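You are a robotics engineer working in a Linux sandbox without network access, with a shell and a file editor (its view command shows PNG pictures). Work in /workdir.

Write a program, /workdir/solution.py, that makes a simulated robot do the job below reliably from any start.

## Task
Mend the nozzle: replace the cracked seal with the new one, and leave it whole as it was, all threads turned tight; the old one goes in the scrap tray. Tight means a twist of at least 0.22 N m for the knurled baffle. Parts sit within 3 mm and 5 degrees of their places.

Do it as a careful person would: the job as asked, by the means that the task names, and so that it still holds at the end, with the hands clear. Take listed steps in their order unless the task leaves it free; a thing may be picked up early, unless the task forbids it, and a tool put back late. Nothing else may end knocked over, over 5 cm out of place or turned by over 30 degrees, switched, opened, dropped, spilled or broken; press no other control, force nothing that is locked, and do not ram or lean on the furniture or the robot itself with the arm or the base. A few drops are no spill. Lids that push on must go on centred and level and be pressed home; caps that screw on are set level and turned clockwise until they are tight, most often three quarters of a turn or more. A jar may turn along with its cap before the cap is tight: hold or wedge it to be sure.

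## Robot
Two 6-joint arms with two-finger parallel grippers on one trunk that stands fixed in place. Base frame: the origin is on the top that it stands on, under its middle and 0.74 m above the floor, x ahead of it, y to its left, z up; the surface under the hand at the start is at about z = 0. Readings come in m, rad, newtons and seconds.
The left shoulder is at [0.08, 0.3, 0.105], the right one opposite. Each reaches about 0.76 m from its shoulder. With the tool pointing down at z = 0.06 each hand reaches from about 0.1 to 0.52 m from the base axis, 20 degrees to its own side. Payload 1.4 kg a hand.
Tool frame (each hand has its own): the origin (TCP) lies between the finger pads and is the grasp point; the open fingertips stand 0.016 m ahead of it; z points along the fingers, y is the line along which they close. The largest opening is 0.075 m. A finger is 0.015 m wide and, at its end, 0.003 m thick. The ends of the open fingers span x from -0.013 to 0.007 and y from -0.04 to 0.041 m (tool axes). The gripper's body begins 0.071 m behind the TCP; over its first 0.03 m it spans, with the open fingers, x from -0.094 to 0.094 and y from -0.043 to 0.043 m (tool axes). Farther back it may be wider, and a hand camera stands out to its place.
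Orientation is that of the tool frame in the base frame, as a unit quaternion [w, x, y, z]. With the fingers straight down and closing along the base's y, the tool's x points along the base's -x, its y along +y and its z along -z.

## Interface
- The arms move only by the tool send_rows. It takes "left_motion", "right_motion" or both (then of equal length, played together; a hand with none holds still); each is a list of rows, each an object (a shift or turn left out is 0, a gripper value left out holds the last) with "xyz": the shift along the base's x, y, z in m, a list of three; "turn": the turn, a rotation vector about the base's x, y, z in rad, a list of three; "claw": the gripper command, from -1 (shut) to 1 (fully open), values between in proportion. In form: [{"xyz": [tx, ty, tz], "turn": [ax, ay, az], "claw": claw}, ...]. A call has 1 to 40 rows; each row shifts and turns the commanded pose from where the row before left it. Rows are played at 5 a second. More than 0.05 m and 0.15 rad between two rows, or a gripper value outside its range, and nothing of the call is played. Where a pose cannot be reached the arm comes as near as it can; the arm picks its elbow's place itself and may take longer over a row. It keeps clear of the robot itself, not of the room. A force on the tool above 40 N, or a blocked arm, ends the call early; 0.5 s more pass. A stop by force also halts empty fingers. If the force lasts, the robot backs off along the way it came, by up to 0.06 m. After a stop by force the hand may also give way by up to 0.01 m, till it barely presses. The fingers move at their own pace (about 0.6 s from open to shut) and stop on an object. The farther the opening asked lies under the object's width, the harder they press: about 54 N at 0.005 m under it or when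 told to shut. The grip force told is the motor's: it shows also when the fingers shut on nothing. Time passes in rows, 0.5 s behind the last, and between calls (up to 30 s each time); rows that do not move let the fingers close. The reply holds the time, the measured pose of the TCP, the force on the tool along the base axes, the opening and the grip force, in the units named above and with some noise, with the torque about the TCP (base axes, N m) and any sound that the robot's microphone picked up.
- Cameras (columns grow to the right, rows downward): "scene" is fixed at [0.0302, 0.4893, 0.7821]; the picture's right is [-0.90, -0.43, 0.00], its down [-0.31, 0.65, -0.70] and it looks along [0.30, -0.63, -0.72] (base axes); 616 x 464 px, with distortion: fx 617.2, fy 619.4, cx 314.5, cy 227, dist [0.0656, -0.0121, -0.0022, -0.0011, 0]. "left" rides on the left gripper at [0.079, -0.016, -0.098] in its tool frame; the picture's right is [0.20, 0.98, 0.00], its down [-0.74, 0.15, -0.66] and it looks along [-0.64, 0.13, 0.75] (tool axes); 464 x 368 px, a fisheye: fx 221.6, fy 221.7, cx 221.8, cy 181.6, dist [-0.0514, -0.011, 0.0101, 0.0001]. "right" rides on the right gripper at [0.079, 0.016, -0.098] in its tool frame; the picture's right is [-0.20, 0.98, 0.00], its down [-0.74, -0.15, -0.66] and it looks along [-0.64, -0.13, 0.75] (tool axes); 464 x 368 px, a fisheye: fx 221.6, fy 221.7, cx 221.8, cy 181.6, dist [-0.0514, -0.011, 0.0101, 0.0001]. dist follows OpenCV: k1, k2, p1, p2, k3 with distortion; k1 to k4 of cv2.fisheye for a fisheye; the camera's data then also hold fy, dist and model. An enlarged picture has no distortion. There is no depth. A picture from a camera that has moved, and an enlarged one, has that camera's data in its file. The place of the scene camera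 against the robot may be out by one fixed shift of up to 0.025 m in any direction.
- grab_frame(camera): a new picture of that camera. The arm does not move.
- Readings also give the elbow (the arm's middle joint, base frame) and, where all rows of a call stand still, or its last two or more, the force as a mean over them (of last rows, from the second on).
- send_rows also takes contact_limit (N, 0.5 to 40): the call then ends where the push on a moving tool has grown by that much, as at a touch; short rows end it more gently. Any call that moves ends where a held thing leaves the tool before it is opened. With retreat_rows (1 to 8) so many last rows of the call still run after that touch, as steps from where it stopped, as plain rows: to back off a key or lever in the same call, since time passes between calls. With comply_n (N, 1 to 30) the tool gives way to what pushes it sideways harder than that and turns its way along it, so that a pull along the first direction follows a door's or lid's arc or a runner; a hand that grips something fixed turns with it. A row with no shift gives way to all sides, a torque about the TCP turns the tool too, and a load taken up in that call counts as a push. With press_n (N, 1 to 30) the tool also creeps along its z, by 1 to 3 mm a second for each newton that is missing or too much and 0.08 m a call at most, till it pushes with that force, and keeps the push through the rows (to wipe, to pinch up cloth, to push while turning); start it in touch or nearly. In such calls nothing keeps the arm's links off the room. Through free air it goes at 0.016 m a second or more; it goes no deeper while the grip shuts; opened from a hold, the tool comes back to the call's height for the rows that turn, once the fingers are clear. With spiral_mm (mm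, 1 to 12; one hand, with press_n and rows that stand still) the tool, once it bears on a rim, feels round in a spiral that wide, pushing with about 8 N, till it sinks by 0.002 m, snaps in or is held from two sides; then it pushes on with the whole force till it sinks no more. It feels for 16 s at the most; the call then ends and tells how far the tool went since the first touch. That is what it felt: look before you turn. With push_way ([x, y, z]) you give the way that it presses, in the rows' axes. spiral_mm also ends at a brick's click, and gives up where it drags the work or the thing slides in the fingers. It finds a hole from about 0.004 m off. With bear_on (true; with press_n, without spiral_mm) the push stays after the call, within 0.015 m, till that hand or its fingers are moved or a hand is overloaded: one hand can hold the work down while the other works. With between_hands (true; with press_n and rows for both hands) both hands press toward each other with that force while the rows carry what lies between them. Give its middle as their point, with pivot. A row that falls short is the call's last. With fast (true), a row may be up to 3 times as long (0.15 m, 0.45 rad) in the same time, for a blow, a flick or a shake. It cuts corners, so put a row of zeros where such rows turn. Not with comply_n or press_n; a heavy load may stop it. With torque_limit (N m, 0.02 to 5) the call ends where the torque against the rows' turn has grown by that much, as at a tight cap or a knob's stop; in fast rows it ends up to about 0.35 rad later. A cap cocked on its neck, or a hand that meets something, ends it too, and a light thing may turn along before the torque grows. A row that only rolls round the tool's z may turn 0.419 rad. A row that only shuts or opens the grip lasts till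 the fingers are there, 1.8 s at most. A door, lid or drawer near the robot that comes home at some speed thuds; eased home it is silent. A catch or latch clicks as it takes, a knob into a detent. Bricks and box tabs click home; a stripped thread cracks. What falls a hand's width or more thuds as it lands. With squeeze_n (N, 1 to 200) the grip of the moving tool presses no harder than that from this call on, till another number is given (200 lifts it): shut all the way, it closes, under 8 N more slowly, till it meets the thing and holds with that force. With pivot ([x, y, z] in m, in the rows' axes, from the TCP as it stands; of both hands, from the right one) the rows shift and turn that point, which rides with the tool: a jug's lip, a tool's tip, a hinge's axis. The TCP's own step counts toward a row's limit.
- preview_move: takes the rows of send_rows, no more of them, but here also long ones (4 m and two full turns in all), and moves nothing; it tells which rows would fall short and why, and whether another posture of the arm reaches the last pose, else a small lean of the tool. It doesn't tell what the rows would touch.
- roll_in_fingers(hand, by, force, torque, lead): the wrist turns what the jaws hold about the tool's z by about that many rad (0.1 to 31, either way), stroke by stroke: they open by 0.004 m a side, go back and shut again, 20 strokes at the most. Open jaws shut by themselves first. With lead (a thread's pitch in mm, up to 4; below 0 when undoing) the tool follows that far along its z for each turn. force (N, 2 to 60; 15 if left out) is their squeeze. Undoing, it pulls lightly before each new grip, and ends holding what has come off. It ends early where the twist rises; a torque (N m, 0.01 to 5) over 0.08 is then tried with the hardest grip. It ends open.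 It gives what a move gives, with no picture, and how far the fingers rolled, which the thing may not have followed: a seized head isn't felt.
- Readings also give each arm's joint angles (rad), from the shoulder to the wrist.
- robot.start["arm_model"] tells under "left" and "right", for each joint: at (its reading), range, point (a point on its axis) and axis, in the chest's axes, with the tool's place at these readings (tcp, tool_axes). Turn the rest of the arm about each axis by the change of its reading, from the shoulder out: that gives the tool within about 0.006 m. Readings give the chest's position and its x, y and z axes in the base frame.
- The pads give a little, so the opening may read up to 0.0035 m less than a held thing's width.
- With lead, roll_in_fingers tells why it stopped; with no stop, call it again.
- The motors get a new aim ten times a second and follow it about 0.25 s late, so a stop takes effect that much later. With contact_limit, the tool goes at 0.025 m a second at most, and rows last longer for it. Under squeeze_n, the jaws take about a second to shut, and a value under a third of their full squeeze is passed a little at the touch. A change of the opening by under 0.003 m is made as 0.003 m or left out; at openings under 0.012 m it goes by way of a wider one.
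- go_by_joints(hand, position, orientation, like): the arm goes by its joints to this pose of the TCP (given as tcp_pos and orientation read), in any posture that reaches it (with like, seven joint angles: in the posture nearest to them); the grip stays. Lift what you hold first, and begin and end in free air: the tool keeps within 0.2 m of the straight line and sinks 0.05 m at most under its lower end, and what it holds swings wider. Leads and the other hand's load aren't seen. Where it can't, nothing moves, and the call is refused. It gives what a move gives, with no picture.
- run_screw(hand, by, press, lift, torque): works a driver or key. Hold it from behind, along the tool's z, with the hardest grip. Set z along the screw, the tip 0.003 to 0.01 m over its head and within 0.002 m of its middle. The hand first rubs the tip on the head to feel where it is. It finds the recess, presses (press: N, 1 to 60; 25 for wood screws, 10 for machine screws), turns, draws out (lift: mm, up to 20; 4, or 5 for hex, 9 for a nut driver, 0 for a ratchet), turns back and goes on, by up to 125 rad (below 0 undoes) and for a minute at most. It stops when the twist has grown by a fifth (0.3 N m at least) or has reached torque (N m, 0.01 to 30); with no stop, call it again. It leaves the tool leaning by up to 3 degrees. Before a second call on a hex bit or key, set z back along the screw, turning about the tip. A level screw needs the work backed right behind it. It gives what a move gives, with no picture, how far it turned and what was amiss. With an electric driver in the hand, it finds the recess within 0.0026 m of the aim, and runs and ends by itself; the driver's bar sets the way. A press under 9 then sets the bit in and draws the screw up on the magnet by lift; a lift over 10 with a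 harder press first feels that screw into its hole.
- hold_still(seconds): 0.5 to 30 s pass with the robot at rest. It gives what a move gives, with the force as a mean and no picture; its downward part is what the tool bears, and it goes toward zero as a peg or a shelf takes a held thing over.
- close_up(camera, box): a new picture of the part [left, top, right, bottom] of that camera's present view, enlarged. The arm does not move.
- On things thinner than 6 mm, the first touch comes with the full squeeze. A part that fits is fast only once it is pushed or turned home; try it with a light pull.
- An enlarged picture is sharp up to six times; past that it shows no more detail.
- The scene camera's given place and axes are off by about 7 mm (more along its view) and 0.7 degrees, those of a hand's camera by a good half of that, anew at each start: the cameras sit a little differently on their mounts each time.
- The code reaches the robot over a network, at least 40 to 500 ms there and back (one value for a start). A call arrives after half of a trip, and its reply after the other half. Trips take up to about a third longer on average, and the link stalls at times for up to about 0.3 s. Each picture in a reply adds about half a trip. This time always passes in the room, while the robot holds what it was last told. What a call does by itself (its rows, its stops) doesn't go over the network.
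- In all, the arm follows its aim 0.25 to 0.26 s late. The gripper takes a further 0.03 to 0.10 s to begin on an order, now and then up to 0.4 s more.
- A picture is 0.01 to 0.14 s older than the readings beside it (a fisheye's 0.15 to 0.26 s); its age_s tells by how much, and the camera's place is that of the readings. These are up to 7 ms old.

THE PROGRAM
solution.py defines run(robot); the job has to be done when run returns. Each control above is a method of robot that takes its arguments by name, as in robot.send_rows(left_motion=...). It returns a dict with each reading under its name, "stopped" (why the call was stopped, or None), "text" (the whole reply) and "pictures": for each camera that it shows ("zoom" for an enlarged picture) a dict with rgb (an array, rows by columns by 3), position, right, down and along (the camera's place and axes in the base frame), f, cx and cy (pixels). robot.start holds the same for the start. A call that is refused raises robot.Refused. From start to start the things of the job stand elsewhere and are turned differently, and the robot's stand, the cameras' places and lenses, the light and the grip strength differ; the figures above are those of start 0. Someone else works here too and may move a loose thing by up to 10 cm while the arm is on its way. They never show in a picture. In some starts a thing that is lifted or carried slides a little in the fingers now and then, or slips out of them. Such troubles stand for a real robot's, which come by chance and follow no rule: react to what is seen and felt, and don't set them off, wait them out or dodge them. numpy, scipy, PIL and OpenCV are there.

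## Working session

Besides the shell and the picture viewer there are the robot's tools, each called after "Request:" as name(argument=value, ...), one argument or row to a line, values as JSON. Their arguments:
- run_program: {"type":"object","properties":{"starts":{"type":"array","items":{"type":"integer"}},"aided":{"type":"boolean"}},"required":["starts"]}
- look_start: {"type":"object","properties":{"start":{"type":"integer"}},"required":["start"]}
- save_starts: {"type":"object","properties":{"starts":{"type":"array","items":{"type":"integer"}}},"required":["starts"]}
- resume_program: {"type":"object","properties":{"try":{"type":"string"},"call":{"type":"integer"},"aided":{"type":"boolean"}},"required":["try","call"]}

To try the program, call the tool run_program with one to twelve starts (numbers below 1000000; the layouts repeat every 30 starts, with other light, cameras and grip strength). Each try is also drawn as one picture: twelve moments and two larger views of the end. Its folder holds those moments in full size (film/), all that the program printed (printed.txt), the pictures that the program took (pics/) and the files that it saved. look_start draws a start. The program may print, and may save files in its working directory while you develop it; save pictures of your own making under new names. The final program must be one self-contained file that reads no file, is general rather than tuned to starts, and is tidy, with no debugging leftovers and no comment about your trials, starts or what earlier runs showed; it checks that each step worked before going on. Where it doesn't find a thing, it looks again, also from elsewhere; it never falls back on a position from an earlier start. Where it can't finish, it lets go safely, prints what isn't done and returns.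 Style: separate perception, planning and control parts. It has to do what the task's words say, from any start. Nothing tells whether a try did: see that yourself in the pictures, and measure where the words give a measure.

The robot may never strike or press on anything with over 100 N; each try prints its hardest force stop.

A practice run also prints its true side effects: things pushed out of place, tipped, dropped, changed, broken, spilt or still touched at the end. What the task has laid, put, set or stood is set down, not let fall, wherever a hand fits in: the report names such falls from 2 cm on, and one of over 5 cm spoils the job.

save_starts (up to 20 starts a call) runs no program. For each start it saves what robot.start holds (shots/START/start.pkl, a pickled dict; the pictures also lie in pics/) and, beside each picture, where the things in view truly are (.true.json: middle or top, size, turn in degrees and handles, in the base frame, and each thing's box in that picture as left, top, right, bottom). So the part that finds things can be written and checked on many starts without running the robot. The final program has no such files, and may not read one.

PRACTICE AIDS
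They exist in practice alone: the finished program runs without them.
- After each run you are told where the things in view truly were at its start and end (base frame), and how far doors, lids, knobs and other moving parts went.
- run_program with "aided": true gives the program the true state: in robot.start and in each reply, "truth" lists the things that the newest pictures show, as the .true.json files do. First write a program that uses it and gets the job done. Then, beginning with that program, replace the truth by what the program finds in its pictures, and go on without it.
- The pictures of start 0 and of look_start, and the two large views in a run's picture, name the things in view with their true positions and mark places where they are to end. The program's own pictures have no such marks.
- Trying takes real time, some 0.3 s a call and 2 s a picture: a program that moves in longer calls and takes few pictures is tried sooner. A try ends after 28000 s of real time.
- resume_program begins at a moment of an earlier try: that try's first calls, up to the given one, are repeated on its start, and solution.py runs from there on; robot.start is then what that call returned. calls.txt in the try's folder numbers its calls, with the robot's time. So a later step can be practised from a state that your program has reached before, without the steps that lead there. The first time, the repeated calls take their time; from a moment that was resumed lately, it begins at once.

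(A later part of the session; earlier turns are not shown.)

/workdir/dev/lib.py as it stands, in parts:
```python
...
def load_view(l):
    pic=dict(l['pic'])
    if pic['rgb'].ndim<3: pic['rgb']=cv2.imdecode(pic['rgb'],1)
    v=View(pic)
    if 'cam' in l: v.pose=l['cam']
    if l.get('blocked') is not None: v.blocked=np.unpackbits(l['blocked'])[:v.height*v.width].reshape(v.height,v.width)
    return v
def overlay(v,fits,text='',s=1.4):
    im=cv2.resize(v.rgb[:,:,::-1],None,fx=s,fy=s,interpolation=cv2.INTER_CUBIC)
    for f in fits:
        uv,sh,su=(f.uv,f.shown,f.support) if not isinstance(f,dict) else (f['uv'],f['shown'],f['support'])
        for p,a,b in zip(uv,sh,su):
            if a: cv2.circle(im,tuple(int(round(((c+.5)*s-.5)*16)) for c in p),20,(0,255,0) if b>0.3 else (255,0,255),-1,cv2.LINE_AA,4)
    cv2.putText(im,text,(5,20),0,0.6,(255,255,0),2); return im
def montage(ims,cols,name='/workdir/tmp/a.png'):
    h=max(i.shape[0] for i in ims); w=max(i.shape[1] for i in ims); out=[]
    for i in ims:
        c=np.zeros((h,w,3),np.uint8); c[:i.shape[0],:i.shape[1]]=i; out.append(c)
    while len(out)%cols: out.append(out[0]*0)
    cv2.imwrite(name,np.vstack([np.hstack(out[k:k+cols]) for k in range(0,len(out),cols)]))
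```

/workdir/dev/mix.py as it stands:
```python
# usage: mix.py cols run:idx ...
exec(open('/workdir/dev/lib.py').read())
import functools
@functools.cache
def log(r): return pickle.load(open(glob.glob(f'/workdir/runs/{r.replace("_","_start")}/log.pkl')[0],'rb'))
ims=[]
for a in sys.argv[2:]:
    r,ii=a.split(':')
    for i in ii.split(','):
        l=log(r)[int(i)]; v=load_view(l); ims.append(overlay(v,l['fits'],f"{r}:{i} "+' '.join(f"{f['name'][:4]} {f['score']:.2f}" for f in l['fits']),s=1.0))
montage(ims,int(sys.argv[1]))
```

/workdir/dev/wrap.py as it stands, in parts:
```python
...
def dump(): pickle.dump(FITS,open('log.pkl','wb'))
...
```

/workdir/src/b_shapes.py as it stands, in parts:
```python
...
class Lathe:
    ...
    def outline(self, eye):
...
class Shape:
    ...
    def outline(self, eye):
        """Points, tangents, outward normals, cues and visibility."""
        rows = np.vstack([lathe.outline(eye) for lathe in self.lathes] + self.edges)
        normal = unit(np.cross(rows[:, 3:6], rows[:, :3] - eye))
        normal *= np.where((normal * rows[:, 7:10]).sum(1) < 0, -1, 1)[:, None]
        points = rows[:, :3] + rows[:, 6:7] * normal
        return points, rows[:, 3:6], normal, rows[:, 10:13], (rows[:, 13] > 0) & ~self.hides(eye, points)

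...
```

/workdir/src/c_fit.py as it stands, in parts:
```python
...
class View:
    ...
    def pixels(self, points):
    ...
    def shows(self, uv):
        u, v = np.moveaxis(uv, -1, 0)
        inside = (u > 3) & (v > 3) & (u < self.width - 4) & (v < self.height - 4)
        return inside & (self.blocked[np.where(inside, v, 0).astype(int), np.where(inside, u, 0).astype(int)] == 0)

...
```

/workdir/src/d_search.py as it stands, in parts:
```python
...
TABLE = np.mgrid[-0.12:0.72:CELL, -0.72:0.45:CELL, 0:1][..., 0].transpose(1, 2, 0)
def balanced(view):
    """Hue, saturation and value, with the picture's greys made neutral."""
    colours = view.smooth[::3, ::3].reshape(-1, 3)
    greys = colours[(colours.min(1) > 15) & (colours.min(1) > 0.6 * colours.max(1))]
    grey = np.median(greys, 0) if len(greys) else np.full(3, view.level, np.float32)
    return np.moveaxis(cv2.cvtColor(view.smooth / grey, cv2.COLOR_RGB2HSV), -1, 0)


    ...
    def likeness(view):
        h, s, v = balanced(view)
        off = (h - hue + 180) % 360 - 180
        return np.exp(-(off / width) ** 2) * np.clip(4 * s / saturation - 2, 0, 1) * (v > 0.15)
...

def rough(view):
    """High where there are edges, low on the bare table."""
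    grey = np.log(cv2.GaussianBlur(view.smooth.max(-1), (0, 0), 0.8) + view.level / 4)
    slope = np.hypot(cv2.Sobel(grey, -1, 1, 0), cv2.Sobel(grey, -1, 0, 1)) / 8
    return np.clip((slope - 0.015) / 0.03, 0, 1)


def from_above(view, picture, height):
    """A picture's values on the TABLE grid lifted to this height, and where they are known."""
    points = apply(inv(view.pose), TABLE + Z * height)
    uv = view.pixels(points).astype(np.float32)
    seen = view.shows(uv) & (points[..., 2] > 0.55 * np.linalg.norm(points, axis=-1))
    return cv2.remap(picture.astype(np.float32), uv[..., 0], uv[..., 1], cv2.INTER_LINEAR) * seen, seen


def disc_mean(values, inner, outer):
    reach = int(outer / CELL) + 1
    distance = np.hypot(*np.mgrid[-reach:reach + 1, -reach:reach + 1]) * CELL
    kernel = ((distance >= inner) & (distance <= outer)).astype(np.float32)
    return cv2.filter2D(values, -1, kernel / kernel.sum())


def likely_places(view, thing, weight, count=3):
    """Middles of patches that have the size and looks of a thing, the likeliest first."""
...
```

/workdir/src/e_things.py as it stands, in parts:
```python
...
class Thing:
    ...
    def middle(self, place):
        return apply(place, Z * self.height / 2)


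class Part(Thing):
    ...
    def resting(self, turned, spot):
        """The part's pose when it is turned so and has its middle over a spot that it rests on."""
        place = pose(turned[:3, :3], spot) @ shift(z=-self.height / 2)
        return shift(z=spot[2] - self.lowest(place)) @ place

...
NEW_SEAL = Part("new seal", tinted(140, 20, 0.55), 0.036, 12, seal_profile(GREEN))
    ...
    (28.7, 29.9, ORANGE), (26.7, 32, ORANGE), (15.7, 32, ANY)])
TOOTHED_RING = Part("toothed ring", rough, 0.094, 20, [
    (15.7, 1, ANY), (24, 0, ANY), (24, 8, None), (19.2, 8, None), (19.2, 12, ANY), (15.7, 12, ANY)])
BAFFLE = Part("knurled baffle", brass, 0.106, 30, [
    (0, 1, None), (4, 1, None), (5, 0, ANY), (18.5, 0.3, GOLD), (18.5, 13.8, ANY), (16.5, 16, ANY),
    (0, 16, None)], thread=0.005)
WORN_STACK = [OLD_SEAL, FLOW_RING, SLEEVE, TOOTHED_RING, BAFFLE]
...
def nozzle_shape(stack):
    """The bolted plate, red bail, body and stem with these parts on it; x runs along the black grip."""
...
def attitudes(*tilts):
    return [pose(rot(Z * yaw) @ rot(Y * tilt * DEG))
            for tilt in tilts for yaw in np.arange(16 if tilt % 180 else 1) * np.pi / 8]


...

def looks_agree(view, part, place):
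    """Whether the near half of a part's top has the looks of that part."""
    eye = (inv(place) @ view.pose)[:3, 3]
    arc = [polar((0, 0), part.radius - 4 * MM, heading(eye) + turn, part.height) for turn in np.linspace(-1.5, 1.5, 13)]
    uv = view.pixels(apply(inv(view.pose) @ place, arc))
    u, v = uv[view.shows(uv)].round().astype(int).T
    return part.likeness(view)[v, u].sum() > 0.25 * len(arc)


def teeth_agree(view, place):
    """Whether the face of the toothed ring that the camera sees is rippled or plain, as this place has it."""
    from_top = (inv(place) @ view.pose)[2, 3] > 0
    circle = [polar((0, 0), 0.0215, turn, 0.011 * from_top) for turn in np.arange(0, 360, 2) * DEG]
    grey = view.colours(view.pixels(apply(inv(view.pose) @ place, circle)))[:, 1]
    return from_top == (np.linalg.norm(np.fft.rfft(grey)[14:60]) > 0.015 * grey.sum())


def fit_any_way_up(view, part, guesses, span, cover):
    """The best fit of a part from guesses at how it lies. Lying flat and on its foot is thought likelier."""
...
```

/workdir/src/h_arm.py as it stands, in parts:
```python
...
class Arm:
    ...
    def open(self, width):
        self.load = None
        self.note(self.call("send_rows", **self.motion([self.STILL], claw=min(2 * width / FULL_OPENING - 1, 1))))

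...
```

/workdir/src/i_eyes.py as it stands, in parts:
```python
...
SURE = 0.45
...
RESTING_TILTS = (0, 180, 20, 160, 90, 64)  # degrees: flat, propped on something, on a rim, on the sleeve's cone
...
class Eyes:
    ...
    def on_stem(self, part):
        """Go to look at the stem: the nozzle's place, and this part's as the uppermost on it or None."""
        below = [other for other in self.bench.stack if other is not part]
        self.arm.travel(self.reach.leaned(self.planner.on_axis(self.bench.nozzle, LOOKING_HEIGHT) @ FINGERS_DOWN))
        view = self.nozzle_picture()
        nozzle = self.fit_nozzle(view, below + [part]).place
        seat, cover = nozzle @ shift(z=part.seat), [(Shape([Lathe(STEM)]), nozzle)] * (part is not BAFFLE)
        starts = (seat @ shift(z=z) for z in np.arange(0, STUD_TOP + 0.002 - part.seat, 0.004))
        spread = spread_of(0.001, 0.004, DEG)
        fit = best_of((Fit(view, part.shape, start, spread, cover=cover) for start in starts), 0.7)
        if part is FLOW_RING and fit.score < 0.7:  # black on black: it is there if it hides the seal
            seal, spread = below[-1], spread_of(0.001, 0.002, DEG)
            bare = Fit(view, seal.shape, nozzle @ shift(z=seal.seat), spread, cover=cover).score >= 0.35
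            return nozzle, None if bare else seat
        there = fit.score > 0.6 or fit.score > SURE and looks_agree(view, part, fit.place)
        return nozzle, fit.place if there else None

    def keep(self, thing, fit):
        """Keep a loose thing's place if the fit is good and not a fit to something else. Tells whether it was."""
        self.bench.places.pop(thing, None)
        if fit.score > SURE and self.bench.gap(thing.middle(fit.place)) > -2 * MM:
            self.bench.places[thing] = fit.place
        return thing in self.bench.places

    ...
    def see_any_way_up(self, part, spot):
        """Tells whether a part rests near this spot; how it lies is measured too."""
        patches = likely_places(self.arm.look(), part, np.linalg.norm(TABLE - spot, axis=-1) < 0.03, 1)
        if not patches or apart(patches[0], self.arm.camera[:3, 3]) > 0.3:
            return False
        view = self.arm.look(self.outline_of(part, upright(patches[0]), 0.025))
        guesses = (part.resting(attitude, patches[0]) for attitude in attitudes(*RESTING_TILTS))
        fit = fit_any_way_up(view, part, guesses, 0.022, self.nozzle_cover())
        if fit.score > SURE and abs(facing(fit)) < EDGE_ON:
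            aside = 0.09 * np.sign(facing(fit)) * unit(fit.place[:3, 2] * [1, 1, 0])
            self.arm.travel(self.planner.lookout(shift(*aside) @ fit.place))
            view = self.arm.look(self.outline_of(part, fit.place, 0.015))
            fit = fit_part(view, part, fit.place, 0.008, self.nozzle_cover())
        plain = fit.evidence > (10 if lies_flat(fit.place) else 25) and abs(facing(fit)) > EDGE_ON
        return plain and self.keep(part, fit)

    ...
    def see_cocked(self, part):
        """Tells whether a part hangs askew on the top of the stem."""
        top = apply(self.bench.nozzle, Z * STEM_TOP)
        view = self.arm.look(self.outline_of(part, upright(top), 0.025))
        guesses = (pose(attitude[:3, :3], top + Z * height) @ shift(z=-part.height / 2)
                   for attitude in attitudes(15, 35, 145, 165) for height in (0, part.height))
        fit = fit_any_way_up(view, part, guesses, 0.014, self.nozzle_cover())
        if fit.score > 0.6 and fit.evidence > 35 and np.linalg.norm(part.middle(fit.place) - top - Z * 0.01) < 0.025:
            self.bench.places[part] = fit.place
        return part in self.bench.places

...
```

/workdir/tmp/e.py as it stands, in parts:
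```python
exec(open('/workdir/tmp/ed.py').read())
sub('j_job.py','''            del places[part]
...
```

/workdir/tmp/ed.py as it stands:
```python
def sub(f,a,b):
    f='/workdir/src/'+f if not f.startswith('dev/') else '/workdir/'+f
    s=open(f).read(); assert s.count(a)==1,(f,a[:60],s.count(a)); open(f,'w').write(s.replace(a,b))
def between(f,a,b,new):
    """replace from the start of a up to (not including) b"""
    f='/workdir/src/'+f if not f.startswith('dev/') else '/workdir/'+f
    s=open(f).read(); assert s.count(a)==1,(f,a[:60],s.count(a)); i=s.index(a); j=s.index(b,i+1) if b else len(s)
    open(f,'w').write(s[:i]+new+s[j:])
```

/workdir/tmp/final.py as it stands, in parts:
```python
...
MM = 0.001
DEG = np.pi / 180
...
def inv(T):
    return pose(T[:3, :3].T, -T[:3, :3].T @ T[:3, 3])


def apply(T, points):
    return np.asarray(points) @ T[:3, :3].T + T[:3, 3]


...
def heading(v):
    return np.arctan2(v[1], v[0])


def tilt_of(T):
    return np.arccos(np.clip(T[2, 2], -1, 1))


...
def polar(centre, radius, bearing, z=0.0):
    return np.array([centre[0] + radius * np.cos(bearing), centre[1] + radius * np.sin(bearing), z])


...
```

```bash
cd /workdir; cat > tmp/cv.py <<'E'
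exec(open('/workdir/dev/lib.py').read())
parts={p.name:p for p in WORN_STACK+[NEW_SEAL]}
def tint(view,part,place):
    eye=(inv(place)@view.pose)[:3,3]
    z=part.height if eye[2]>part.height/2 else 0
    arc=[polar((0,0),part.radius-4*MM,heading(eye)+t,z) for t in np.linspace(-1.5,1.5,13)]
    uv=view.pixels(apply(inv(view.pose)@place,arc)); u,v=uv[view.shows(uv)].round().astype(int).T
    h,s,val=balanced(view)
    if not len(u): return None
    return np.median(s[v,u]),np.median(h[v,u]),np.median(val[v,u]),part.likeness(view)[v,u].mean()
rows=[]
for d in sorted(glob.glob('/workdir/runs/03[4-9]_*/log.pkl')):
    L=pickle.load(open(d,'rb'))
    for l in L:
        if not l['tag'].startswith(('see_any','see_cocked')) or not l['fits']: continue
        f=l['fits'][-1]
        if f['name'] not in parts or f['score']<=SURE: continue
        part=parts[f['name']]; t=l['truth'].get(part.name)
        m=part.middle(f['place'])
        near=min(((np.linalg.norm(m-np.array(x['centre'])),n) for n,x in l['truth'].items()),default=(9,'?'))
        true=bool(t) and np.linalg.norm(m-np.array(t['centre']))<0.02
        r=tint(load_view(l),part,f['place'])
        if r: rows.append((part.name,true,d[14:26],l['n'],l['tag'][:10],round(f['score'],2),int(tilt_of(f['place'])/DEG),np.round(r,2),near[1],round(near[0]*1000)))
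pickle.dump(rows,open('tmp/cv.pkl','wb'))
for name in parts:
    for true in (True,False):
        R=[r for r in rows if r[0]==name and r[1]==true]
        if R: 
            A=np.array([r[7] for r in R]); print(name,true,len(R),'sat',np.percentile(A[:,0],[0,10,50,90,100]),'like',np.percentile(A[:,3],[0,10,50,90,100]))
for r in rows:
    if not r[1] and (r[0]!='toothed ring' or r[-1]<25): print(r)
E
python3 tmp/cv.py 2>&1 | cut -c1-200 | head -70
```

```text
cracked seal True 1 sat [0.42 0.42 0.42 0.42 0.42] like [0.99 0.99 0.99 0.99 0.99]
cracked seal False 20 sat [0.38  0.38  0.4   0.421 0.43 ] like [0.91  0.939 0.96  0.971 0.98 ]
flow ring True 24 sat [0.04 0.04 0.05 0.07 0.07] like [0.49  0.562 0.795 0.997 1.   ]
flow ring False 13 sat [0.03  0.042 0.06  0.078 0.09 ] like [0.11  0.278 0.43  0.686 0.79 ]
pattern sleeve True 10 sat [0.7   0.709 0.735 0.762 0.78 ] like [0.9   0.918 0.96  0.98  0.98 ]
pattern sleeve False 2 sat [0.03  0.086 0.31  0.534 0.59 ] like [0.    0.034 0.17  0.306 0.34 ]
toothed ring True 21 sat [0.03 0.05 0.08 0.08 0.09] like [0.   0.   0.8  0.92 0.96]
toothed ring False 76 sat [0.01  0.015 0.6   0.755 0.81 ] like [0.   0.   0.26 0.93 1.  ]
knurled baffle True 74 sat [0.04 0.05 0.65 0.7  0.71] like [0.    0.    0.955 1.    1.   ]
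knurled baffle False 58 sat [0.04 0.05 0.07 0.09 0.36] like [0. 0. 0. 0. 0.]
new seal True 90 sat [0.47  0.55  0.575 0.6   0.62 ] like [0.97 0.99 1.   1.   1.  ]
new seal False 1 sat [0.38 0.38 0.38 0.38 0.38] like [0. 0. 0. 0. 0.]
('knurled baffle', np.False_, '036_start115', 20, 'see_cocked', np.float64(0.54), 150, array([  0.06, 231.69,   0.87,   0.  ], dtype=float32), 'toothed ring', 7)
('knurled baffle', np.False_, '036_start115', 32, 'see_cocked', np.float64(0.56), 7, array([  0.07, 229.42,   0.78,   0.  ], dtype=float32), 'toothed ring', 2)
('knurled baffle', np.False_, '036_start115', 44, 'see_cocked', np.float64(0.56), 151, array([  0.07, 225.94,   0.78,   0.  ], dtype=float32), 'toothed ring', 3)
('knurled baffle', np.False_, '036_start115', 56, 'see_cocked', np.float64(0.56), 7, array([  0.07, 231.28,   0.76,   0.  ], dtype=float32), 'toothed ring', 4)
('knurled baffle', np.False_, '036_start115', 68, 'see_cocked', np.float64(0.48), 43, array([  0.07, 227.29,   0.87,   0.  ], dtype=float32), 'toothed ring', 8)
('knurled baffle', np.False_, '036_start115', 80, 'see_cocked', np.float64(0.54), 152, array([  0.07, 227.34,   0.91,   0.  ], dtype=float32), 'toothed ring', 4)
('knurled baffle', np.False_, '036_start115', 92, 'see_cocked', np.float64(0.54), 37, array([  0.07, 234.27,   0.93,   0.  ], dtype=float32), 'toothed ring', 5)
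('knurled baffle', np.False_, '036_start117', 70, 'see_cocked', np.float64(0.5), 15, array([  0.09, 222.8 ,   1.31,   0.  ], dtype=float32), 'toothed ring', 8)
('flow ring', np.False_, '036_start118', 52, 'see_any_wa', np.float64(0.49), 101, array([  0.07, 228.84,   0.6 ,   0.37], dtype=float32), 'new seal', 50)
('knurled baffle', np.False_, '036_start120', 18, 'see_cocked', np.float64(0.53), 16, array([  0.08, 222.23,   1.2 ,   0.  ], dtype=float32), 'toothed ring', 9)
('knurled baffle', np.False_, '036_start120', 30, 'see_cocked', np.float64(0.49), 15, array([  0.09, 222.6 ,   1.27,   0.  ], dtype=float32), 'toothed ring', 8)
('knurled baffle', np.False_, '036_start120', 42, 'see_cocked', np.float64(0.48), 144, array([  0.07, 236.82,   0.8 ,   0.  ], dtype=float32), 'toothed ring', 6)
('knurled baffle', np.False_, '036_start120', 54, 'see_cocked', np.float64(0.45), 17, array([  0.08, 222.38,   1.19,   0.  ], dtype=float32), 'toothed ring', 5)
('knurled baffle', np.False_, '036_start120', 66, 'see_cocked', np.float64(0.51), 15, array([  0.09, 220.76,   1.22,   0.  ], dtype=float32), 'toothed ring', 8)
('knurled baffle', np.False_, '036_start121', 66, 'see_cocked', np.float64(0.47), 36, array([  0.08, 220.82,   1.16,   0.  ], dtype=float32), 'toothed ring', 8)
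('flow ring', np.False_, '036_start122', 63, 'see_any_wa', np.float64(0.66), 102, array([  0.05, 229.32,   0.55,   0.43], dtype=float32), 'new seal', 43)
('flow ring', np.False_, '036_start122', 70, 'see_any_wa', np.float64(0.79), 71, array([  0.04, 313.22,   0.43,   0.79], dtype=float32), 'new seal', 69)
('flow ring', np.False_, '036_start122', 72, 'see_any_wa', np.float64(0.8), 105, array([  0.05, 228.83,   0.58,   0.35], dtype=float32), 'new seal', 51)
('flow ring', np.False_, '036_start122', 74, 'see_any_wa', np.float64(0.48), 89, array([  0.09, 228.27,   0.42,   0.55], dtype=float32), 'new seal', 33)
('toothed ring', np.False_, '036_start123', 72, 'see_cocked', np.float64(0.56), 163, array([ 0.73, 17.57,  1.21,  0.28], dtype=float32), 'pattern sleeve', 22)
('knurled baffle', np.False_, '038_start127', 83, 'see_cocked', np.float64(0.6), 9, array([  0.08, 229.14,   0.8 ,   0.  ], dtype=float32), 'toothed ring', 3)
('toothed ring', np.False_, '038_start128', 74, 'see_cocked', np.float64(0.57), 165, array([ 0.77, 16.97,  1.  ,  0.14], dtype=float32), 'pattern sleeve', 23)
('knurled baffle', np.False_, '038_start128', 89, 'see_cocked', np.float64(0.51), 13, array([  0.09, 232.59,   0.89,   0.  ], dtype=float32), 'toothed ring', 2)
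('knurled baffle', np.False_, '038_start128', 101, 'see_cocked', np.float64(0.51), 12, array([  0.09, 229.94,   0.52,   0.  ], dtype=float32), 'toothed ring', 4)
('knurled baffle', np.False_, '038_start128', 113, 'see_cocked', np.float64(0.53), 6, array([  0.09, 228.11,   0.58,   0.  ], dtype=float32), 'toothed ring', 4)
('knurled baffle', np.False_, '038_start128', 125, 'see_cocked', np.float64(0.64), 3, array([  0.09, 229.92,   0.48,   0.  ], dtype=float32), 'toothed ring', 6)
('knurled baffle', np.False_, '038_start128', 137, 'see_cocked', np.float64(0.55), 8, array([  0.08, 231.28,   0.49,   0.  ], dtype=float32), 'toothed ring', 4)
('knurled baffle', np.False_, '038_start128', 149, 'see_cocked', np.float64(0.55), 11, array([  0.09, 223.61,   1.09,   0.  ], dtype=float32), 'toothed ring', 7)
('knurled baffle', np.False_, '038_start128', 161, 'see_cocked', np.float64(0.57), 6, array([  0.08, 230.58,   0.59,   0.  ], dtype=float32), 'toothed ring', 4)
('knurled baffle', np.False_, '038_start129', 87, 'see_cocked', np.float64(0.55), 32, array([  0.08, 225.4 ,   1.01,   0.  ], dtype=float32), 'toothed ring', 9)
('new seal', np.False_, '038_start130', 18, 'see_cocked', np.float64(0.63), 6, array([ 0.38, 37.34,  0.82,  0.  ], dtype=float32), 'knurled baffle', 3)
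('toothed ring', np.False_, '038_start130', 35, 'see_cocked', np.float64(0.52), 26, array([ 0.73, 16.97,  1.26,  0.14], dtype=float32), 'pattern sleeve', 17)
('flow ring', np.False_, '038_start130', 60, 'see_any_wa', np.float64(0.78), 73, array([  0.06, 232.97,   0.58,   0.43], dtype=float32), 'cracked seal', 50)
('flow ring', np.False_, '038_start130', 62, 'see_any_wa', np.float64(0.49), 86, array([  0.07, 228.92,   0.59,   0.43], dtype=float32), 'cracked seal', 50)
('flow ring', np.False_, '038_start130', 68, 'see_any_wa', np.float64(0.78), 73, array([  0.07, 236.06,   0.56,   0.54], dtype=float32), 'cracked seal', 43)
('flow ring', np.False_, '038_start130', 100, 'see_any_wa', np.float64(0.8), 73, array([  0.06, 229.9 ,   0.56,   0.51], dtype=float32), 'new seal', 49)
('flow ring', np.False_, '038_start130', 102, 'see_any_wa', np.float64(0.75), 75, array([  0.06, 232.28,   0.64,   0.11], dtype=float32), 'new seal', 50)
('flow ring', np.False_, '038_start130', 108, 'see_any_wa', np.float64(0.56), 90, array([  0.08, 224.22,   0.44,   0.72], dtype=float32), 'new seal', 42)
('flow ring', np.False_, '038_start130', 110, 'see_any_wa', np.float64(0.66), 74, array([  0.07, 230.72,   0.63,   0.26], dtype=float32), 'new seal', 44)
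('toothed ring', np.False_, '038_start132', 22, 'see_cocked', np.float64(0.55), 165, array([ 0.75, 17.31,  0.95,  0.45], dtype=float32), 'pattern sleeve', 21)
('knurled baffle', np.False_, '038_start133', 18, 'see_cocked', np.float64(0.63), 6, array([  0.08, 230.22,   0.75,   0.  ], dtype=float32), 'toothed ring', 3)
('toothed ring', np.False_, '038_start133', 78, 'see_cocked', np.float64(0.46), 164, array([ 0.76, 16.78,  1.14,  0.27], dtype=float32), 'pattern sleeve', 22)
('knurled baffle', np.False_, '038_start135', 19, 'see_cocked', np.float64(0.5), 43, array([  0.07, 225.39,   1.12,   0.  ], dtype=float32), 'toothed ring', 9)
('pattern sleeve', np.False_, '038_start135', 37, 'see_cocked', np.float64(0.55), 131, array([ 0.03, 46.26,  0.81,  0.  ], dtype=float32), 'flow ring', 85)
('knurled baffle', np.False_, '038_start136', 18, 'see_cocked', np.float64(0.49), 43, array([  0.06, 230.73,   0.84,   0.  ], dtype=float32), 'toothed ring', 3)
('toothed ring', np.False_, '038_start136', 85, 'see_cocked', np.float64(0.46), 142, array([ 0.74, 17.15,  1.03,  0.14], dtype=float32), 'pattern sleeve', 22)
('pattern sleeve', np.False_, '038_start137', 78, 'see_any_wa', np.float64(0.5), 179, array([ 0.59, 20.61,  0.57,  0.34], dtype=float32), 'cracked seal', 14)
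('toothed ring', np.False_, '038_start137', 92, 'see_cocked', np.float64(0.52), 26, array([ 0.77, 18.98,  1.45,  0.18], dtype=float32), 'pattern sleeve', 22)
('knurled baffle', np.False_, '039_start139', 18, 'see_cocked', np.float64(0.73), 8, array([  0.07, 235.01,   0.66,   0.  ], dtype=float32), 'toothed ring', 6)
('toothed ring', np.False_, '039_start140', 22, 'see_cocked', np.float64(0.58), 164, array([ 0.75, 17.72,  1.14,  0.1 ], dtype=float32), 'pattern sleeve', 22)
('toothed ring', np.False_, '039_start140', 89, 'see_cocked', np.float64(0.5), 25, array([ 0.71, 17.15,  1.29,  0.17], dtype=float32), 'pattern sleeve', 20)
('knurled baffle', np.False_, '039_start141', 18, 'see_cocked', np.float64(0.51), 14, array([  0.08, 223.35,   1.12,   0.  ], dtype=float32), 'toothed ring', 12)
('knurled baffle', np.False_, '039_start141', 26, 'see_cocked', np.float64(0.62), 148, array([  0.07, 233.55,   0.83,   0.  ], dtype=float32), 'toothed ring', 2)
('knurled baffle', np.False_, '039_start141', 34, 'see_cocked', np.float64(0.59), 150, array([  0.07, 239.99,   0.81,   0.  ], dtype=float32), 'toothed ring', 6)
('knurled baffle', np.False_, '039_start141', 42, 'see_cocked', np.float64(0.47), 17, array([  0.11, 224.73,   1.09,   0.  ], dtype=float32), 'toothed ring', 14)
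('knurled baffle', np.False_, '039_start141', 50, 'see_cocked', np.float64(0.5), 44, array([  0.08, 230.8 ,   0.94,   0.  ], dtype=float32), 'toothed ring', 9)
('knurled baffle', np.False_, '039_start141', 58, 'see_cocked', np.float64(0.51), 11, array([ 0.36, 16.44,  1.06,  0.  ], dtype=float32), 'toothed ring', 9)
('cracked seal', np.False_, '039_start141', 88, 'see_any_wa', np.float64(0.53), 88, array([ 0.39, 27.71,  0.57,  0.95], dtype=float32), 'scrap tray', 144)
```

```bash
cd /workdir; python3 - <<'E'
import pickle,numpy as np
rows=pickle.load(open('tmp/cv.pkl','rb'))
for r in rows:
    if r[1] and r[7][3]<0.6 and r[0]!='toothed ring': print(r[0],r[2],r[3],r[4],r[5],r[6],r[7],r[8],r[9])
print()
for r in rows:
    if not r[1] and r[0]=='toothed ring' and r[7][0]<0.3: print(r[0],r[2],r[3],r[4],r[5],r[6],r[7],r[8],r[9])
E
```

```text
flow ring 038_start133 60 see_any_wa 0.83 0 [4.0000e-02 2.3658e+02 5.3000e-01 5.1000e-01] flow ring 1
knurled baffle 039_start141 29 see_any_wa 0.78 179 [ 0.1  58.93  1.35  0.54] knurled baffle 3
knurled baffle 039_start141 37 see_any_wa 0.78 179 [ 0.09 58.37  1.39  0.54] knurled baffle 3
knurled baffle 039_start141 45 see_any_wa 0.75 179 [ 0.07 58.86  1.28  0.46] knurled baffle 3
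knurled baffle 039_start141 53 see_any_wa 0.78 179 [ 0.08 58.65  1.36  0.54] knurled baffle 3
knurled baffle 039_start141 61 see_any_wa 0.74 179 [ 0.07 58.57  1.27  0.46] knurled baffle 3
knurled baffle 039_start142 21 see_any_wa 0.79 89 [ 0.4  35.6   0.72  0.43] knurled baffle 4
knurled baffle 039_start142 25 see_any_wa 0.8 93 [ 0.21 35.54  0.86  0.23] knurled baffle 4
knurled baffle 039_start142 26 see_any_wa 0.65 91 [ 0.41 34.88  0.69  0.45] knurled baffle 8
flow ring 039_start145 123 see_any_wa 0.83 174 [6.0000e-02 2.3002e+02 5.3000e-01 5.9000e-01] flow ring 2
flow ring 039_start145 133 see_any_wa 0.83 174 [7.0000e-02 2.2492e+02 5.5000e-01 4.9000e-01] flow ring 2
flow ring 039_start145 151 see_any_wa 0.83 174 [6.0000e-02 2.2968e+02 5.4000e-01 5.5000e-01] flow ring 2
knurled baffle 039_start147 21 see_any_wa 0.86 91 [ 0.37 38.54  1.    0.3 ] knurled baffle 2
knurled baffle 039_start147 22 see_any_wa 0.77 91 [ 0.42 36.49  0.92  0.54] knurled baffle 1
knurled baffle 039_start150 23 see_any_wa 0.51 91 [ 0.41 37.78  0.19  0.44] knurled baffle 11
knurled baffle 039_start150 35 see_any_wa 0.53 80 [4.0000e-02 2.1669e+02 6.2000e-01 0.0000e+00] knurled baffle 19
knurled baffle 039_start150 38 see_any_wa 0.52 74 [5.0000e-02 2.1812e+02 6.2000e-01 0.0000e+00] knurled baffle 17
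knurled baffle 039_start150 58 see_any_wa 0.53 77 [5.000e-02 2.239e+02 6.300e-01 0.000e+00] knurled baffle 15
knurled baffle 039_start150 61 see_any_wa 0.52 74 [5.0000e-02 2.2191e+02 6.2000e-01 0.0000e+00] knurled baffle 17
knurled baffle 039_start150 89 see_any_wa 0.56 76 [5.0000e-02 2.2468e+02 6.8000e-01 0.0000e+00] knurled baffle 19
knurled baffle 039_start150 95 see_any_wa 0.62 105 [5.0000e-02 2.2153e+02 6.2000e-01 0.0000e+00] knurled baffle 14
knurled baffle 039_start150 107 see_any_wa 0.51 90 [ 0.25 25.05  0.55  0.09] knurled baffle 19
knurled baffle 039_start150 135 see_any_wa 0.51 91 [ 0.38 34.84  0.63  0.09] knurled baffle 16
knurled baffle 039_start150 140 see_any_wa 0.54 75 [5.0000e-02 2.1555e+02 5.8000e-01 0.0000e+00] knurled baffle 17
knurled baffle 039_start150 143 see_any_wa 0.52 91 [4.8000e-01 2.1431e+02 5.8000e-01 1.1000e-01] knurled baffle 14
knurled baffle 039_start150 168 see_any_wa 0.5 91 [ 0.36 32.92  0.61  0.07] knurled baffle 16
knurled baffle 039_start150 175 see_any_wa 0.55 81 [4.0000e-02 2.1947e+02 6.7000e-01 0.0000e+00] knurled baffle 18
knurled baffle 039_start150 195 see_any_wa 0.53 79 [4.0000e-02 2.1523e+02 5.8000e-01 0.0000e+00] knurled baffle 20
knurled baffle 039_start150 202 see_any_wa 0.55 75 [6.0000e-02 2.1678e+02 6.1000e-01 0.0000e+00] knurled baffle 17
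knurled baffle 039_start150 205 see_any_wa 0.56 76 [4.0000e-02 2.1886e+02 7.1000e-01 0.0000e+00] knurled baffle 19
knurled baffle 039_start150 229 see_any_wa 0.54 79 [4.0000e-02 2.1829e+02 6.0000e-01 0.0000e+00] knurled baffle 19
knurled baffle 039_start150 238 see_any_wa 0.57 76 [5.0000e-02 2.1483e+02 6.6000e-01 0.0000e+00] knurled baffle 17
knurled baffle 039_start150 243 see_any_wa 0.55 81 [4.0000e-02 2.1826e+02 6.3000e-01 0.0000e+00] knurled baffle 20

toothed ring 039_start140 98 see_any_wa 0.51 21 [2.0000e-02 2.1611e+02 5.8000e-01 4.0000e-01] leaflet 210
toothed ring 039_start145 94 see_any_wa 0.47 91 [2.0000e-02 2.7238e+02 6.2000e-01 6.7000e-01] toothed ring 128
toothed ring 039_start146 41 see_any_wa 0.59 78 [1.00e-02 3.68e+01 6.10e-01 1.00e+00] new seal 304
toothed ring 039_start146 42 see_any_wa 0.69 78 [1.000e-02 5.713e+01 5.900e-01 1.000e+00] new seal 305
toothed ring 039_start146 173 see_any_wa 0.52 63 [1.0000e-02 2.9856e+02 7.7000e-01 4.0000e-01] scrap tray 366
toothed ring 039_start146 174 see_any_wa 0.65 50 [1.000e-02 6.983e+01 8.700e-01 9.400e-01] scrap tray 360
toothed ring 039_start146 200 see_any_wa 0.89 62 [1.000e-02 2.043e+02 8.300e-01 8.500e-01] scrap tray 369
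toothed ring 039_start146 201 see_any_wa 0.65 50 [1.00e-02 6.63e+01 8.50e-01 8.40e-01] scrap tray 361
toothed ring 039_start146 229 see_any_wa 0.46 136 [3.0000e-02 2.3067e+02 6.4000e-01 7.7000e-01] leaflet 423
toothed ring 039_start146 234 see_any_wa 0.71 78 [1.0000e-02 2.8464e+02 5.4000e-01 1.0000e+00] new seal 306
toothed ring 039_start146 235 see_any_wa 0.72 78 [1.00e-02 3.19e+01 5.90e-01 1.00e+00] new seal 303
```

```bash
cd /workdir; grep -n "lies_flat\|def levelled" -A3 src/a_geometry.py | head -30; awk '/#12[0-9]|#13[0-9]|#14[0-9]|#15[0-9]/ || /!!/' runs/039_start145/dev.txt | cut -c1-190 | sed -n 1,60p
```

```text
110:def lies_flat(place):
111-    return abs(place[2, 2]) > np.cos(6 * DEG)
112-
113-
114:def levelled(place):
115-    """The nearest pose that lies flat on its foot or on its top."""
116-    return upright(place[:3, 3], heading(place[:3, 0])) @ (FINGERS_DOWN if place[2, 2] < 0 else np.eye(4))
117-
[ 85  186.0] !! set_down the knurled baffle is not between the fingers gap 0.0
[142  301.1] !! set_down the toothed ring is not between the fingers gap 0.0
[298  646.5] !! set_down the toothed ring is not where it was set down gap 0.0659
[376  820.0] !! set_down the flow ring is not between the fingers gap 0.0
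[391  846.6] !! pick_up the flow ring is no longer where it was gap 0.0698
[405  881.9]    fit #123 flow ring 0.83 [ 330.5 -227.2   16.4] tilt[-0.8  5.8] yaw -112 T174 true[ 330. -228.   -1.] yaw -9.0 tilt 174
[409  891.9]    fit #124 flow ring 0.46 [ 332.5 -225.8   15.7] tilt[-1.   5.7] yaw -112 T174 true[ 330. -228.   -1.] yaw -9.0 tilt 174
[411  893.8]    fit #125 flow ring 0.43 [ 333.  -217.6   11.7] tilt[-0.9  5.2] yaw -112 T175 true[ 330. -228.   -1.] yaw -9.0 tilt 174
[411  893.8] !! pick_up the flow ring is no longer where it was gap 0.0698
[416  903.8]    fit #127 nozzle 0.70 [ 318.5 -128.    -0.1] tilt[-0.2  0.2] yaw -46 T0 
[416  903.8]    fit #127 flow ring 0.20 [ 318.  -128.4   59.3] tilt[-0.3  0.2] yaw -46 T0 true[ 330. -228.   -1.] yaw -9.0 tilt 174
[417  903.8]    fit #128 flow ring 0.35 [ 313.4 -137.5   90.3] tilt[-2.5 28.5] yaw 90 T30 true[ 330. -228.   -1.] yaw -9.0 tilt 174
[428  933.3]    fit #133 flow ring 0.83 [ 330.2 -226.6   16.8] tilt[-0.8  5.7] yaw -112 T174 true[ 330. -228.   -1.] yaw -9.0 tilt 174
[432  942.9]    fit #134 flow ring 0.42 [ 334.  -227.1   15.6] tilt[-0.7  5.6] yaw -112 T174 true[ 330. -228.   -1.] yaw -9.0 tilt 174
[432  942.9] !! pick_up the flow ring is no longer where it was gap 0.0698
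[437  951.7]    fit #136 nozzle 0.67 [ 318.  -127.5   -0.4] tilt[-0.2  0.1] yaw -46 T0 
[437  951.7]    fit #136 flow ring 0.26 [ 317.2 -128.    47.4] tilt[-0.3  0.1] yaw -46 T0 true[ 330. -228.   -1.] yaw -9.0 tilt 174
[438  951.7]    fit #137 flow ring 0.36 [ 313.6 -139.4   85.2] tilt[ 5.4 34.4] yaw -90 T37 true[ 330. -228.   -1.] yaw -9.0 tilt 174
[446  982.5]    fit #141 flow ring 0.83 [ 330.  -227.    16.9] tilt[-0.8  5.8] yaw -112 T174 true[ 330. -228.   -1.] yaw -9.0 tilt 174
[450  992.6]    fit #142 flow ring 0.47 [ 333.4 -225.5   15.5] tilt[-0.9  5.7] yaw -112 T174 true[ 330. -228.   -1.] yaw -9.0 tilt 174
[452  994.4]    fit #143 flow ring 0.42 [ 330.4 -223.5   12. ] tilt[-0.9  5.6] yaw -112 T174 true[ 330. -228.   -1.] yaw -9.0 tilt 174
[452  994.4] !! pick_up the flow ring is no longer where it was gap 0.0698
[457 1004.6]    fit #145 nozzle 0.69 [ 318.2 -127.4   -0.2] tilt[-0.2  0.1] yaw -46 T0 
[457 1004.6]    fit #145 flow ring 0.27 [ 317.5 -127.7   47.5] tilt[-0.3  0.1] yaw -46 T0 true[ 330. -228.   -1.] yaw -9.0 tilt 174
[458 1004.6]    fit #146 flow ring 0.33 [ 312.8 -138.2   88.6] tilt[12.2 24.7] yaw 67 T29 true[ 330. -228.   -1.] yaw -9.0 tilt 174
[469 1034.0]    fit #151 flow ring 0.83 [ 330.  -227.1   16.9] tilt[-0.8  5.7] yaw -112 T174 true[ 330. -228.   -1.] yaw -9.0 tilt 174
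[473 1043.4]    fit #152 flow ring 0.29 [ 331.6 -233.7   19.3] tilt[-0.8  5.7] yaw -112 T174 true[ 330. -228.   -1.] yaw -9.0 tilt 174
[473 1043.4] !! pick_up the flow ring is no longer where it was gap 0.0698
[478 1052.2]    fit #154 nozzle 0.68 [ 318.1 -127.4    0. ] tilt[-0.1  0.1] yaw -46 T0 
[478 1052.2]    fit #154 flow ring 0.27 [ 317.4 -127.9   48. ] tilt[-0.3  0.1] yaw -46 T0 true[ 330. -228.   -1.] yaw -9.0 tilt 174
[479 1052.2]    fit #155 flow ring 0.38 [ 313.7 -139.8   85.4] tilt[ 6.5 34. ] yaw -113 T37 true[ 330. -228.   -1.] yaw -9.0 tilt 174
[487 1075.3]    fit #159 flow ring 0.82 [ 330.1 -226.9   17.1] tilt[-0.7  5.8] yaw -112 T174 true[ 330. -228.   -1.] yaw -9.0 tilt 174
[543 1168.9] !! pick_up the new seal is no longer where it was gap 0.063
[598 1251.6] !! find the new seal was not found gap 0.063
[649 1328.5] !! find the new seal was not found gap 0.063
[704 1408.6] !! find the new seal was not found gap 0.063
[759 1488.1] !! find the new seal was not found gap 0.063
[814 1569.4] !! find the new seal was not found gap 0.063
[869 1650.7] !! find the new seal was not found gap 0.063
[924 1729.1] !! find the new seal was not found gap 0.063
```

```bash
cd /workdir; python3 dev/mix.py 3 039_145:123,124,125,134,142,152
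```

```text
(no output)
```

View /workdir/tmp/a.png

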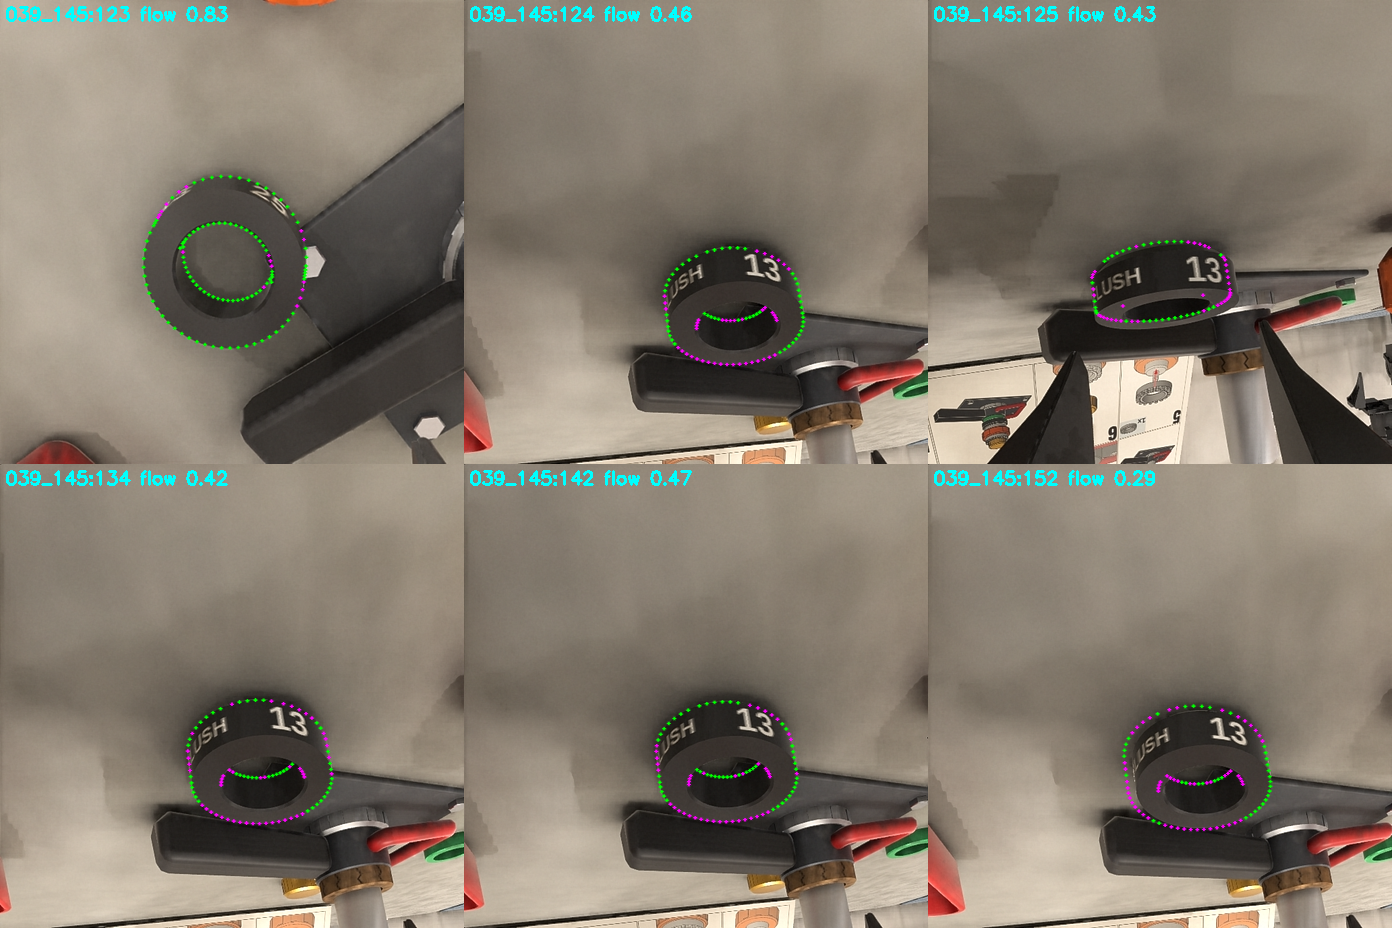

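```bash
cd /workdir; rm -rf bak/src_v6; cp -r src bak/src_v6; cat > tmp/e1.py <<'E'
exec(open('/workdir/tmp/ed.py').read())
between('d_search.py','def rough(view):','def from_above','''def steel(view):
    return balanced(view)[1] < 0.3


def rough_steel(view):
    """High where there are edges with no colour near them, low on the bare table."""
    grey = np.log(cv2.GaussianBlur(view.smooth.max(-1), (0, 0), 0.8) + view.level / 4)
    slope = np.hypot(cv2.Sobel(grey, -1, 1, 0), cv2.Sobel(grey, -1, 0, 1)) / 8
    return np.clip((slope - 0.015) / 0.03, 0, 1) * cv2.erode(steel(view).astype(np.float32), np.ones((5, 5)))


''')
sub('e_things.py','"toothed ring", rough,','"toothed ring", rough_steel,')
between('e_things.py','def looks_agree','def teeth_agree','''def colour_agrees(view, part, place):
    """Whether the near half of the face that a part turns to the camera has the colour of that part."""
    eye = (inv(place) @ view.pose)[:3, 3]
    face = part.height * (eye[2] > part.height / 2)
    arc = [polar((0, 0), part.radius - 4 * MM, heading(eye) + turn, face) for turn in np.linspace(-1.5, 1.5, 13)]
    uv = view.pixels(apply(inv(view.pose) @ place, arc))
    u, v = uv[view.shows(uv)].round().astype(int).T
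    colour = steel if part is TOOTHED_RING else part.likeness
    return colour(view)[v, u].sum() > (0.6 if part is TOOTHED_RING else 0.2) * len(arc)


''')
sub('i_eyes.py','looks_agree(view, part, fit.place)','colour_agrees(view, part, fit.place)')
sub('i_eyes.py','''        return plain and self.keep(part, fit)''','''        return plain and colour_agrees(view, part, fit.place) and self.keep(part, fit)''')
sub('i_eyes.py','''        if fit.score > 0.6 and fit.evidence > 35 and np.linalg.norm(part.middle(fit.place) - top - Z * 0.01) < 0.025:
''','''        near = np.linalg.norm(part.middle(fit.place) - top - Z * 0.01) < 0.025
        if near and fit.score > 0.6 and fit.evidence > 35 and colour_agrees(view, part, fit.place):
''')
E
python3 tmp/e1.py; cat > tmp/cv2_.py <<'E'
exec(open('/workdir/dev/lib.py').read())
import collections
parts={p.name:p for p in WORN_STACK+[NEW_SEAL]}
C=collections.Counter()
def rough(view):
    grey = np.log(cv2.GaussianBlur(view.smooth.max(-1), (0, 0), 0.8) + view.level / 4)
    slope = np.hypot(cv2.Sobel(grey, -1, 1, 0), cv2.Sobel(grey, -1, 0, 1)) / 8
    return np.clip((slope - 0.015) / 0.03, 0, 1)
def merit_at(v,like,c):
    values,_=from_above(v,like(v),TOOTHED_RING.level); r=TOOTHED_RING.radius
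    m=disc_mean(values,0,r)-disc_mean(values,r+.008,r+.025)
    return m[np.linalg.norm(TABLE-c*[1,1,0],axis=-1)<0.02].max()
for d in sorted(glob.glob('/workdir/runs/03[4-9]_*/log.pkl')):
    L=pickle.load(open(d,'rb'))
    for l in L:
        if not l['tag'].startswith(('see_any','see_cocked','nozzle_picture/on_stem')) or not l['fits']: continue
        f=l['fits'][-1]
        if f['name'] not in parts or f['score']<=SURE: continue
        part=parts[f['name']]; t=l['truth'].get(part.name)
        m=part.middle(f['place'])
        true=bool(t) and np.linalg.norm(m-np.array(t['centre']))<0.01
        ok=bool(colour_agrees(load_view(l),part,f['place']))
        C[l['tag'][:10],part.name,bool(true),ok]+=1
        if true and not ok: print('missed',d[14:26],l['n'],l['tag'],part.name,round(f['score'],2),int(tilt_of(f['place'])/DEG))
        if part is TOOTHED_RING and l['tag'].startswith('see_any'):
            w=load_view(L[l['n']-1]); 
            if w.width==464 and w.height==368:
                a,b=merit_at(w,rough,m),merit_at(w,rough_steel,m); C['merit',bool(true),bool(b>.12)]+=1
                if true: print('  merit',d[14:26],int(tilt_of(f['place'])/DEG),round(a,2),round(b,2))
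for k in sorted(C,key=str): print(k,C[k])
E
python3 tmp/cv2_.py
```

```text
  merit 036_start123 0 0.58 0.58
  merit 038_start128 0 0.68 0.68
  merit 038_start130 179 0.64 0.65
  merit 038_start132 179 0.38 0.38
  merit 038_start133 179 0.6 0.6
  merit 038_start133 0 0.62 0.62
  merit 038_start136 179 0.42 0.42
  merit 038_start136 0 0.41 0.41
  merit 038_start137 0 0.51 0.51
  merit 038_start138 0 0.6 0.6
  merit 039_start140 179 0.49 0.6
  merit 039_start140 0 0.41 0.54
  merit 039_start147 0 0.63 0.63
  merit 039_start147 0 0.66 0.66
  merit 039_start148 179 0.66 0.66
  merit 039_start149 179 0.45 0.54
('merit', False, False) 36
('merit', False, True) 13
('merit', True, True) 16
('nozzle_pic', 'cracked seal', False, False) 9
('nozzle_pic', 'cracked seal', True, True) 31
('nozzle_pic', 'flow ring', False, True) 1
('nozzle_pic', 'flow ring', True, True) 50
('nozzle_pic', 'knurled baffle', True, True) 139
('nozzle_pic', 'new seal', True, True) 28
('nozzle_pic', 'pattern sleeve', True, True) 60
('nozzle_pic', 'toothed ring', True, True) 66
('see_any_wa', 'cracked seal', False, True) 20
('see_any_wa', 'cracked seal', True, True) 1
('see_any_wa', 'flow ring', False, False) 1
('see_any_wa', 'flow ring', False, True) 12
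('see_any_wa', 'flow ring', True, True) 21
('see_any_wa', 'knurled baffle', False, False) 26
('see_any_wa', 'knurled baffle', False, True) 8
('see_any_wa', 'knurled baffle', True, True) 47
('see_any_wa', 'new seal', False, True) 3
('see_any_wa', 'new seal', True, True) 87
('see_any_wa', 'pattern sleeve', False, True) 1
('see_any_wa', 'pattern sleeve', True, True) 9
('see_any_wa', 'toothed ring', False, False) 45
('see_any_wa', 'toothed ring', False, True) 12
('see_any_wa', 'toothed ring', True, True) 16
('see_cocked', 'flow ring', True, True) 3
('see_cocked', 'knurled baffle', False, False) 50
('see_cocked', 'knurled baffle', True, True) 1
('see_cocked', 'new seal', False, False) 1
('see_cocked', 'pattern sleeve', False, False) 1
('see_cocked', 'pattern sleeve', True, True) 1
('see_cocked', 'toothed ring', False, False) 20
('see_cocked', 'toothed ring', True, True) 4
```

```bash
cd /workdir; cat > tmp/p45.py <<'E'
exec(open('/workdir/dev/lib.py').read())
L=pickle.load(open('runs/039_start150/log.pkl','rb')); ims=[]
for n in (23,35,107):
    l=L[n]; part=BAFFLE; t=l['truth'][part.name]; c=np.array(t['centre']); w=load_view(L[n-1]); v=load_view(l)
    p=likely_places(w,part,np.linalg.norm(TABLE-c*[1,1,0],axis=-1)<0.03,1)
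    noz=[x for k in L[:n] for x in k['fits'] if x['name']=='nozzle'][-1]['place']
    for tilts in (RESTING_TILTS,RESTING_TILTS+(42,138)):
        F=fit_any_way_up(v,part,(part.resting(a,p[0]) for a in attitudes(*tilts)),0.022,[(nozzle_shape(WORN_STACK[:-1]),noz)])
        pts,_,_,_,F.shown=part.shape.outline(inv(F.in_camera)[:3,3]); F.uv=v.pixels(apply(F.in_camera,pts))
        s=f"{n} {len(tilts)} {F.score:.2f} ev {F.evidence:.0f} T{tilt_of(F.place)/DEG:.0f}/{t['tilt']} err {np.linalg.norm(part.middle(F.place)-c)*1000:.0f}"
        print(s,c,p[0]); ims.append(overlay(v,[F],s,0.9))
montage(ims,3)
E
python3 tmp/p45.py
```

```text
23 6 0.49 ev -2 T23/49 err 1 [ 0.246 -0.089  0.023] [ 0.252 -0.087  0.   ]
23 8 0.72 ev 67 T49/49 err 2 [ 0.246 -0.089  0.023] [ 0.252 -0.087  0.   ]
35 6 0.53 ev 8 T80/49 err 19 [ 0.246 -0.089  0.023] [ 0.249 -0.087  0.   ]
35 8 0.74 ev 73 T49/49 err 1 [ 0.246 -0.089  0.023] [ 0.249 -0.087  0.   ]
107 6 0.51 ev 3 T91/49 err 20 [ 0.246 -0.089  0.023] [ 0.252 -0.09   0.   ]
107 8 0.79 ev 87 T49/49 err 1 [ 0.246 -0.089  0.023] [ 0.252 -0.09   0.   ]
```

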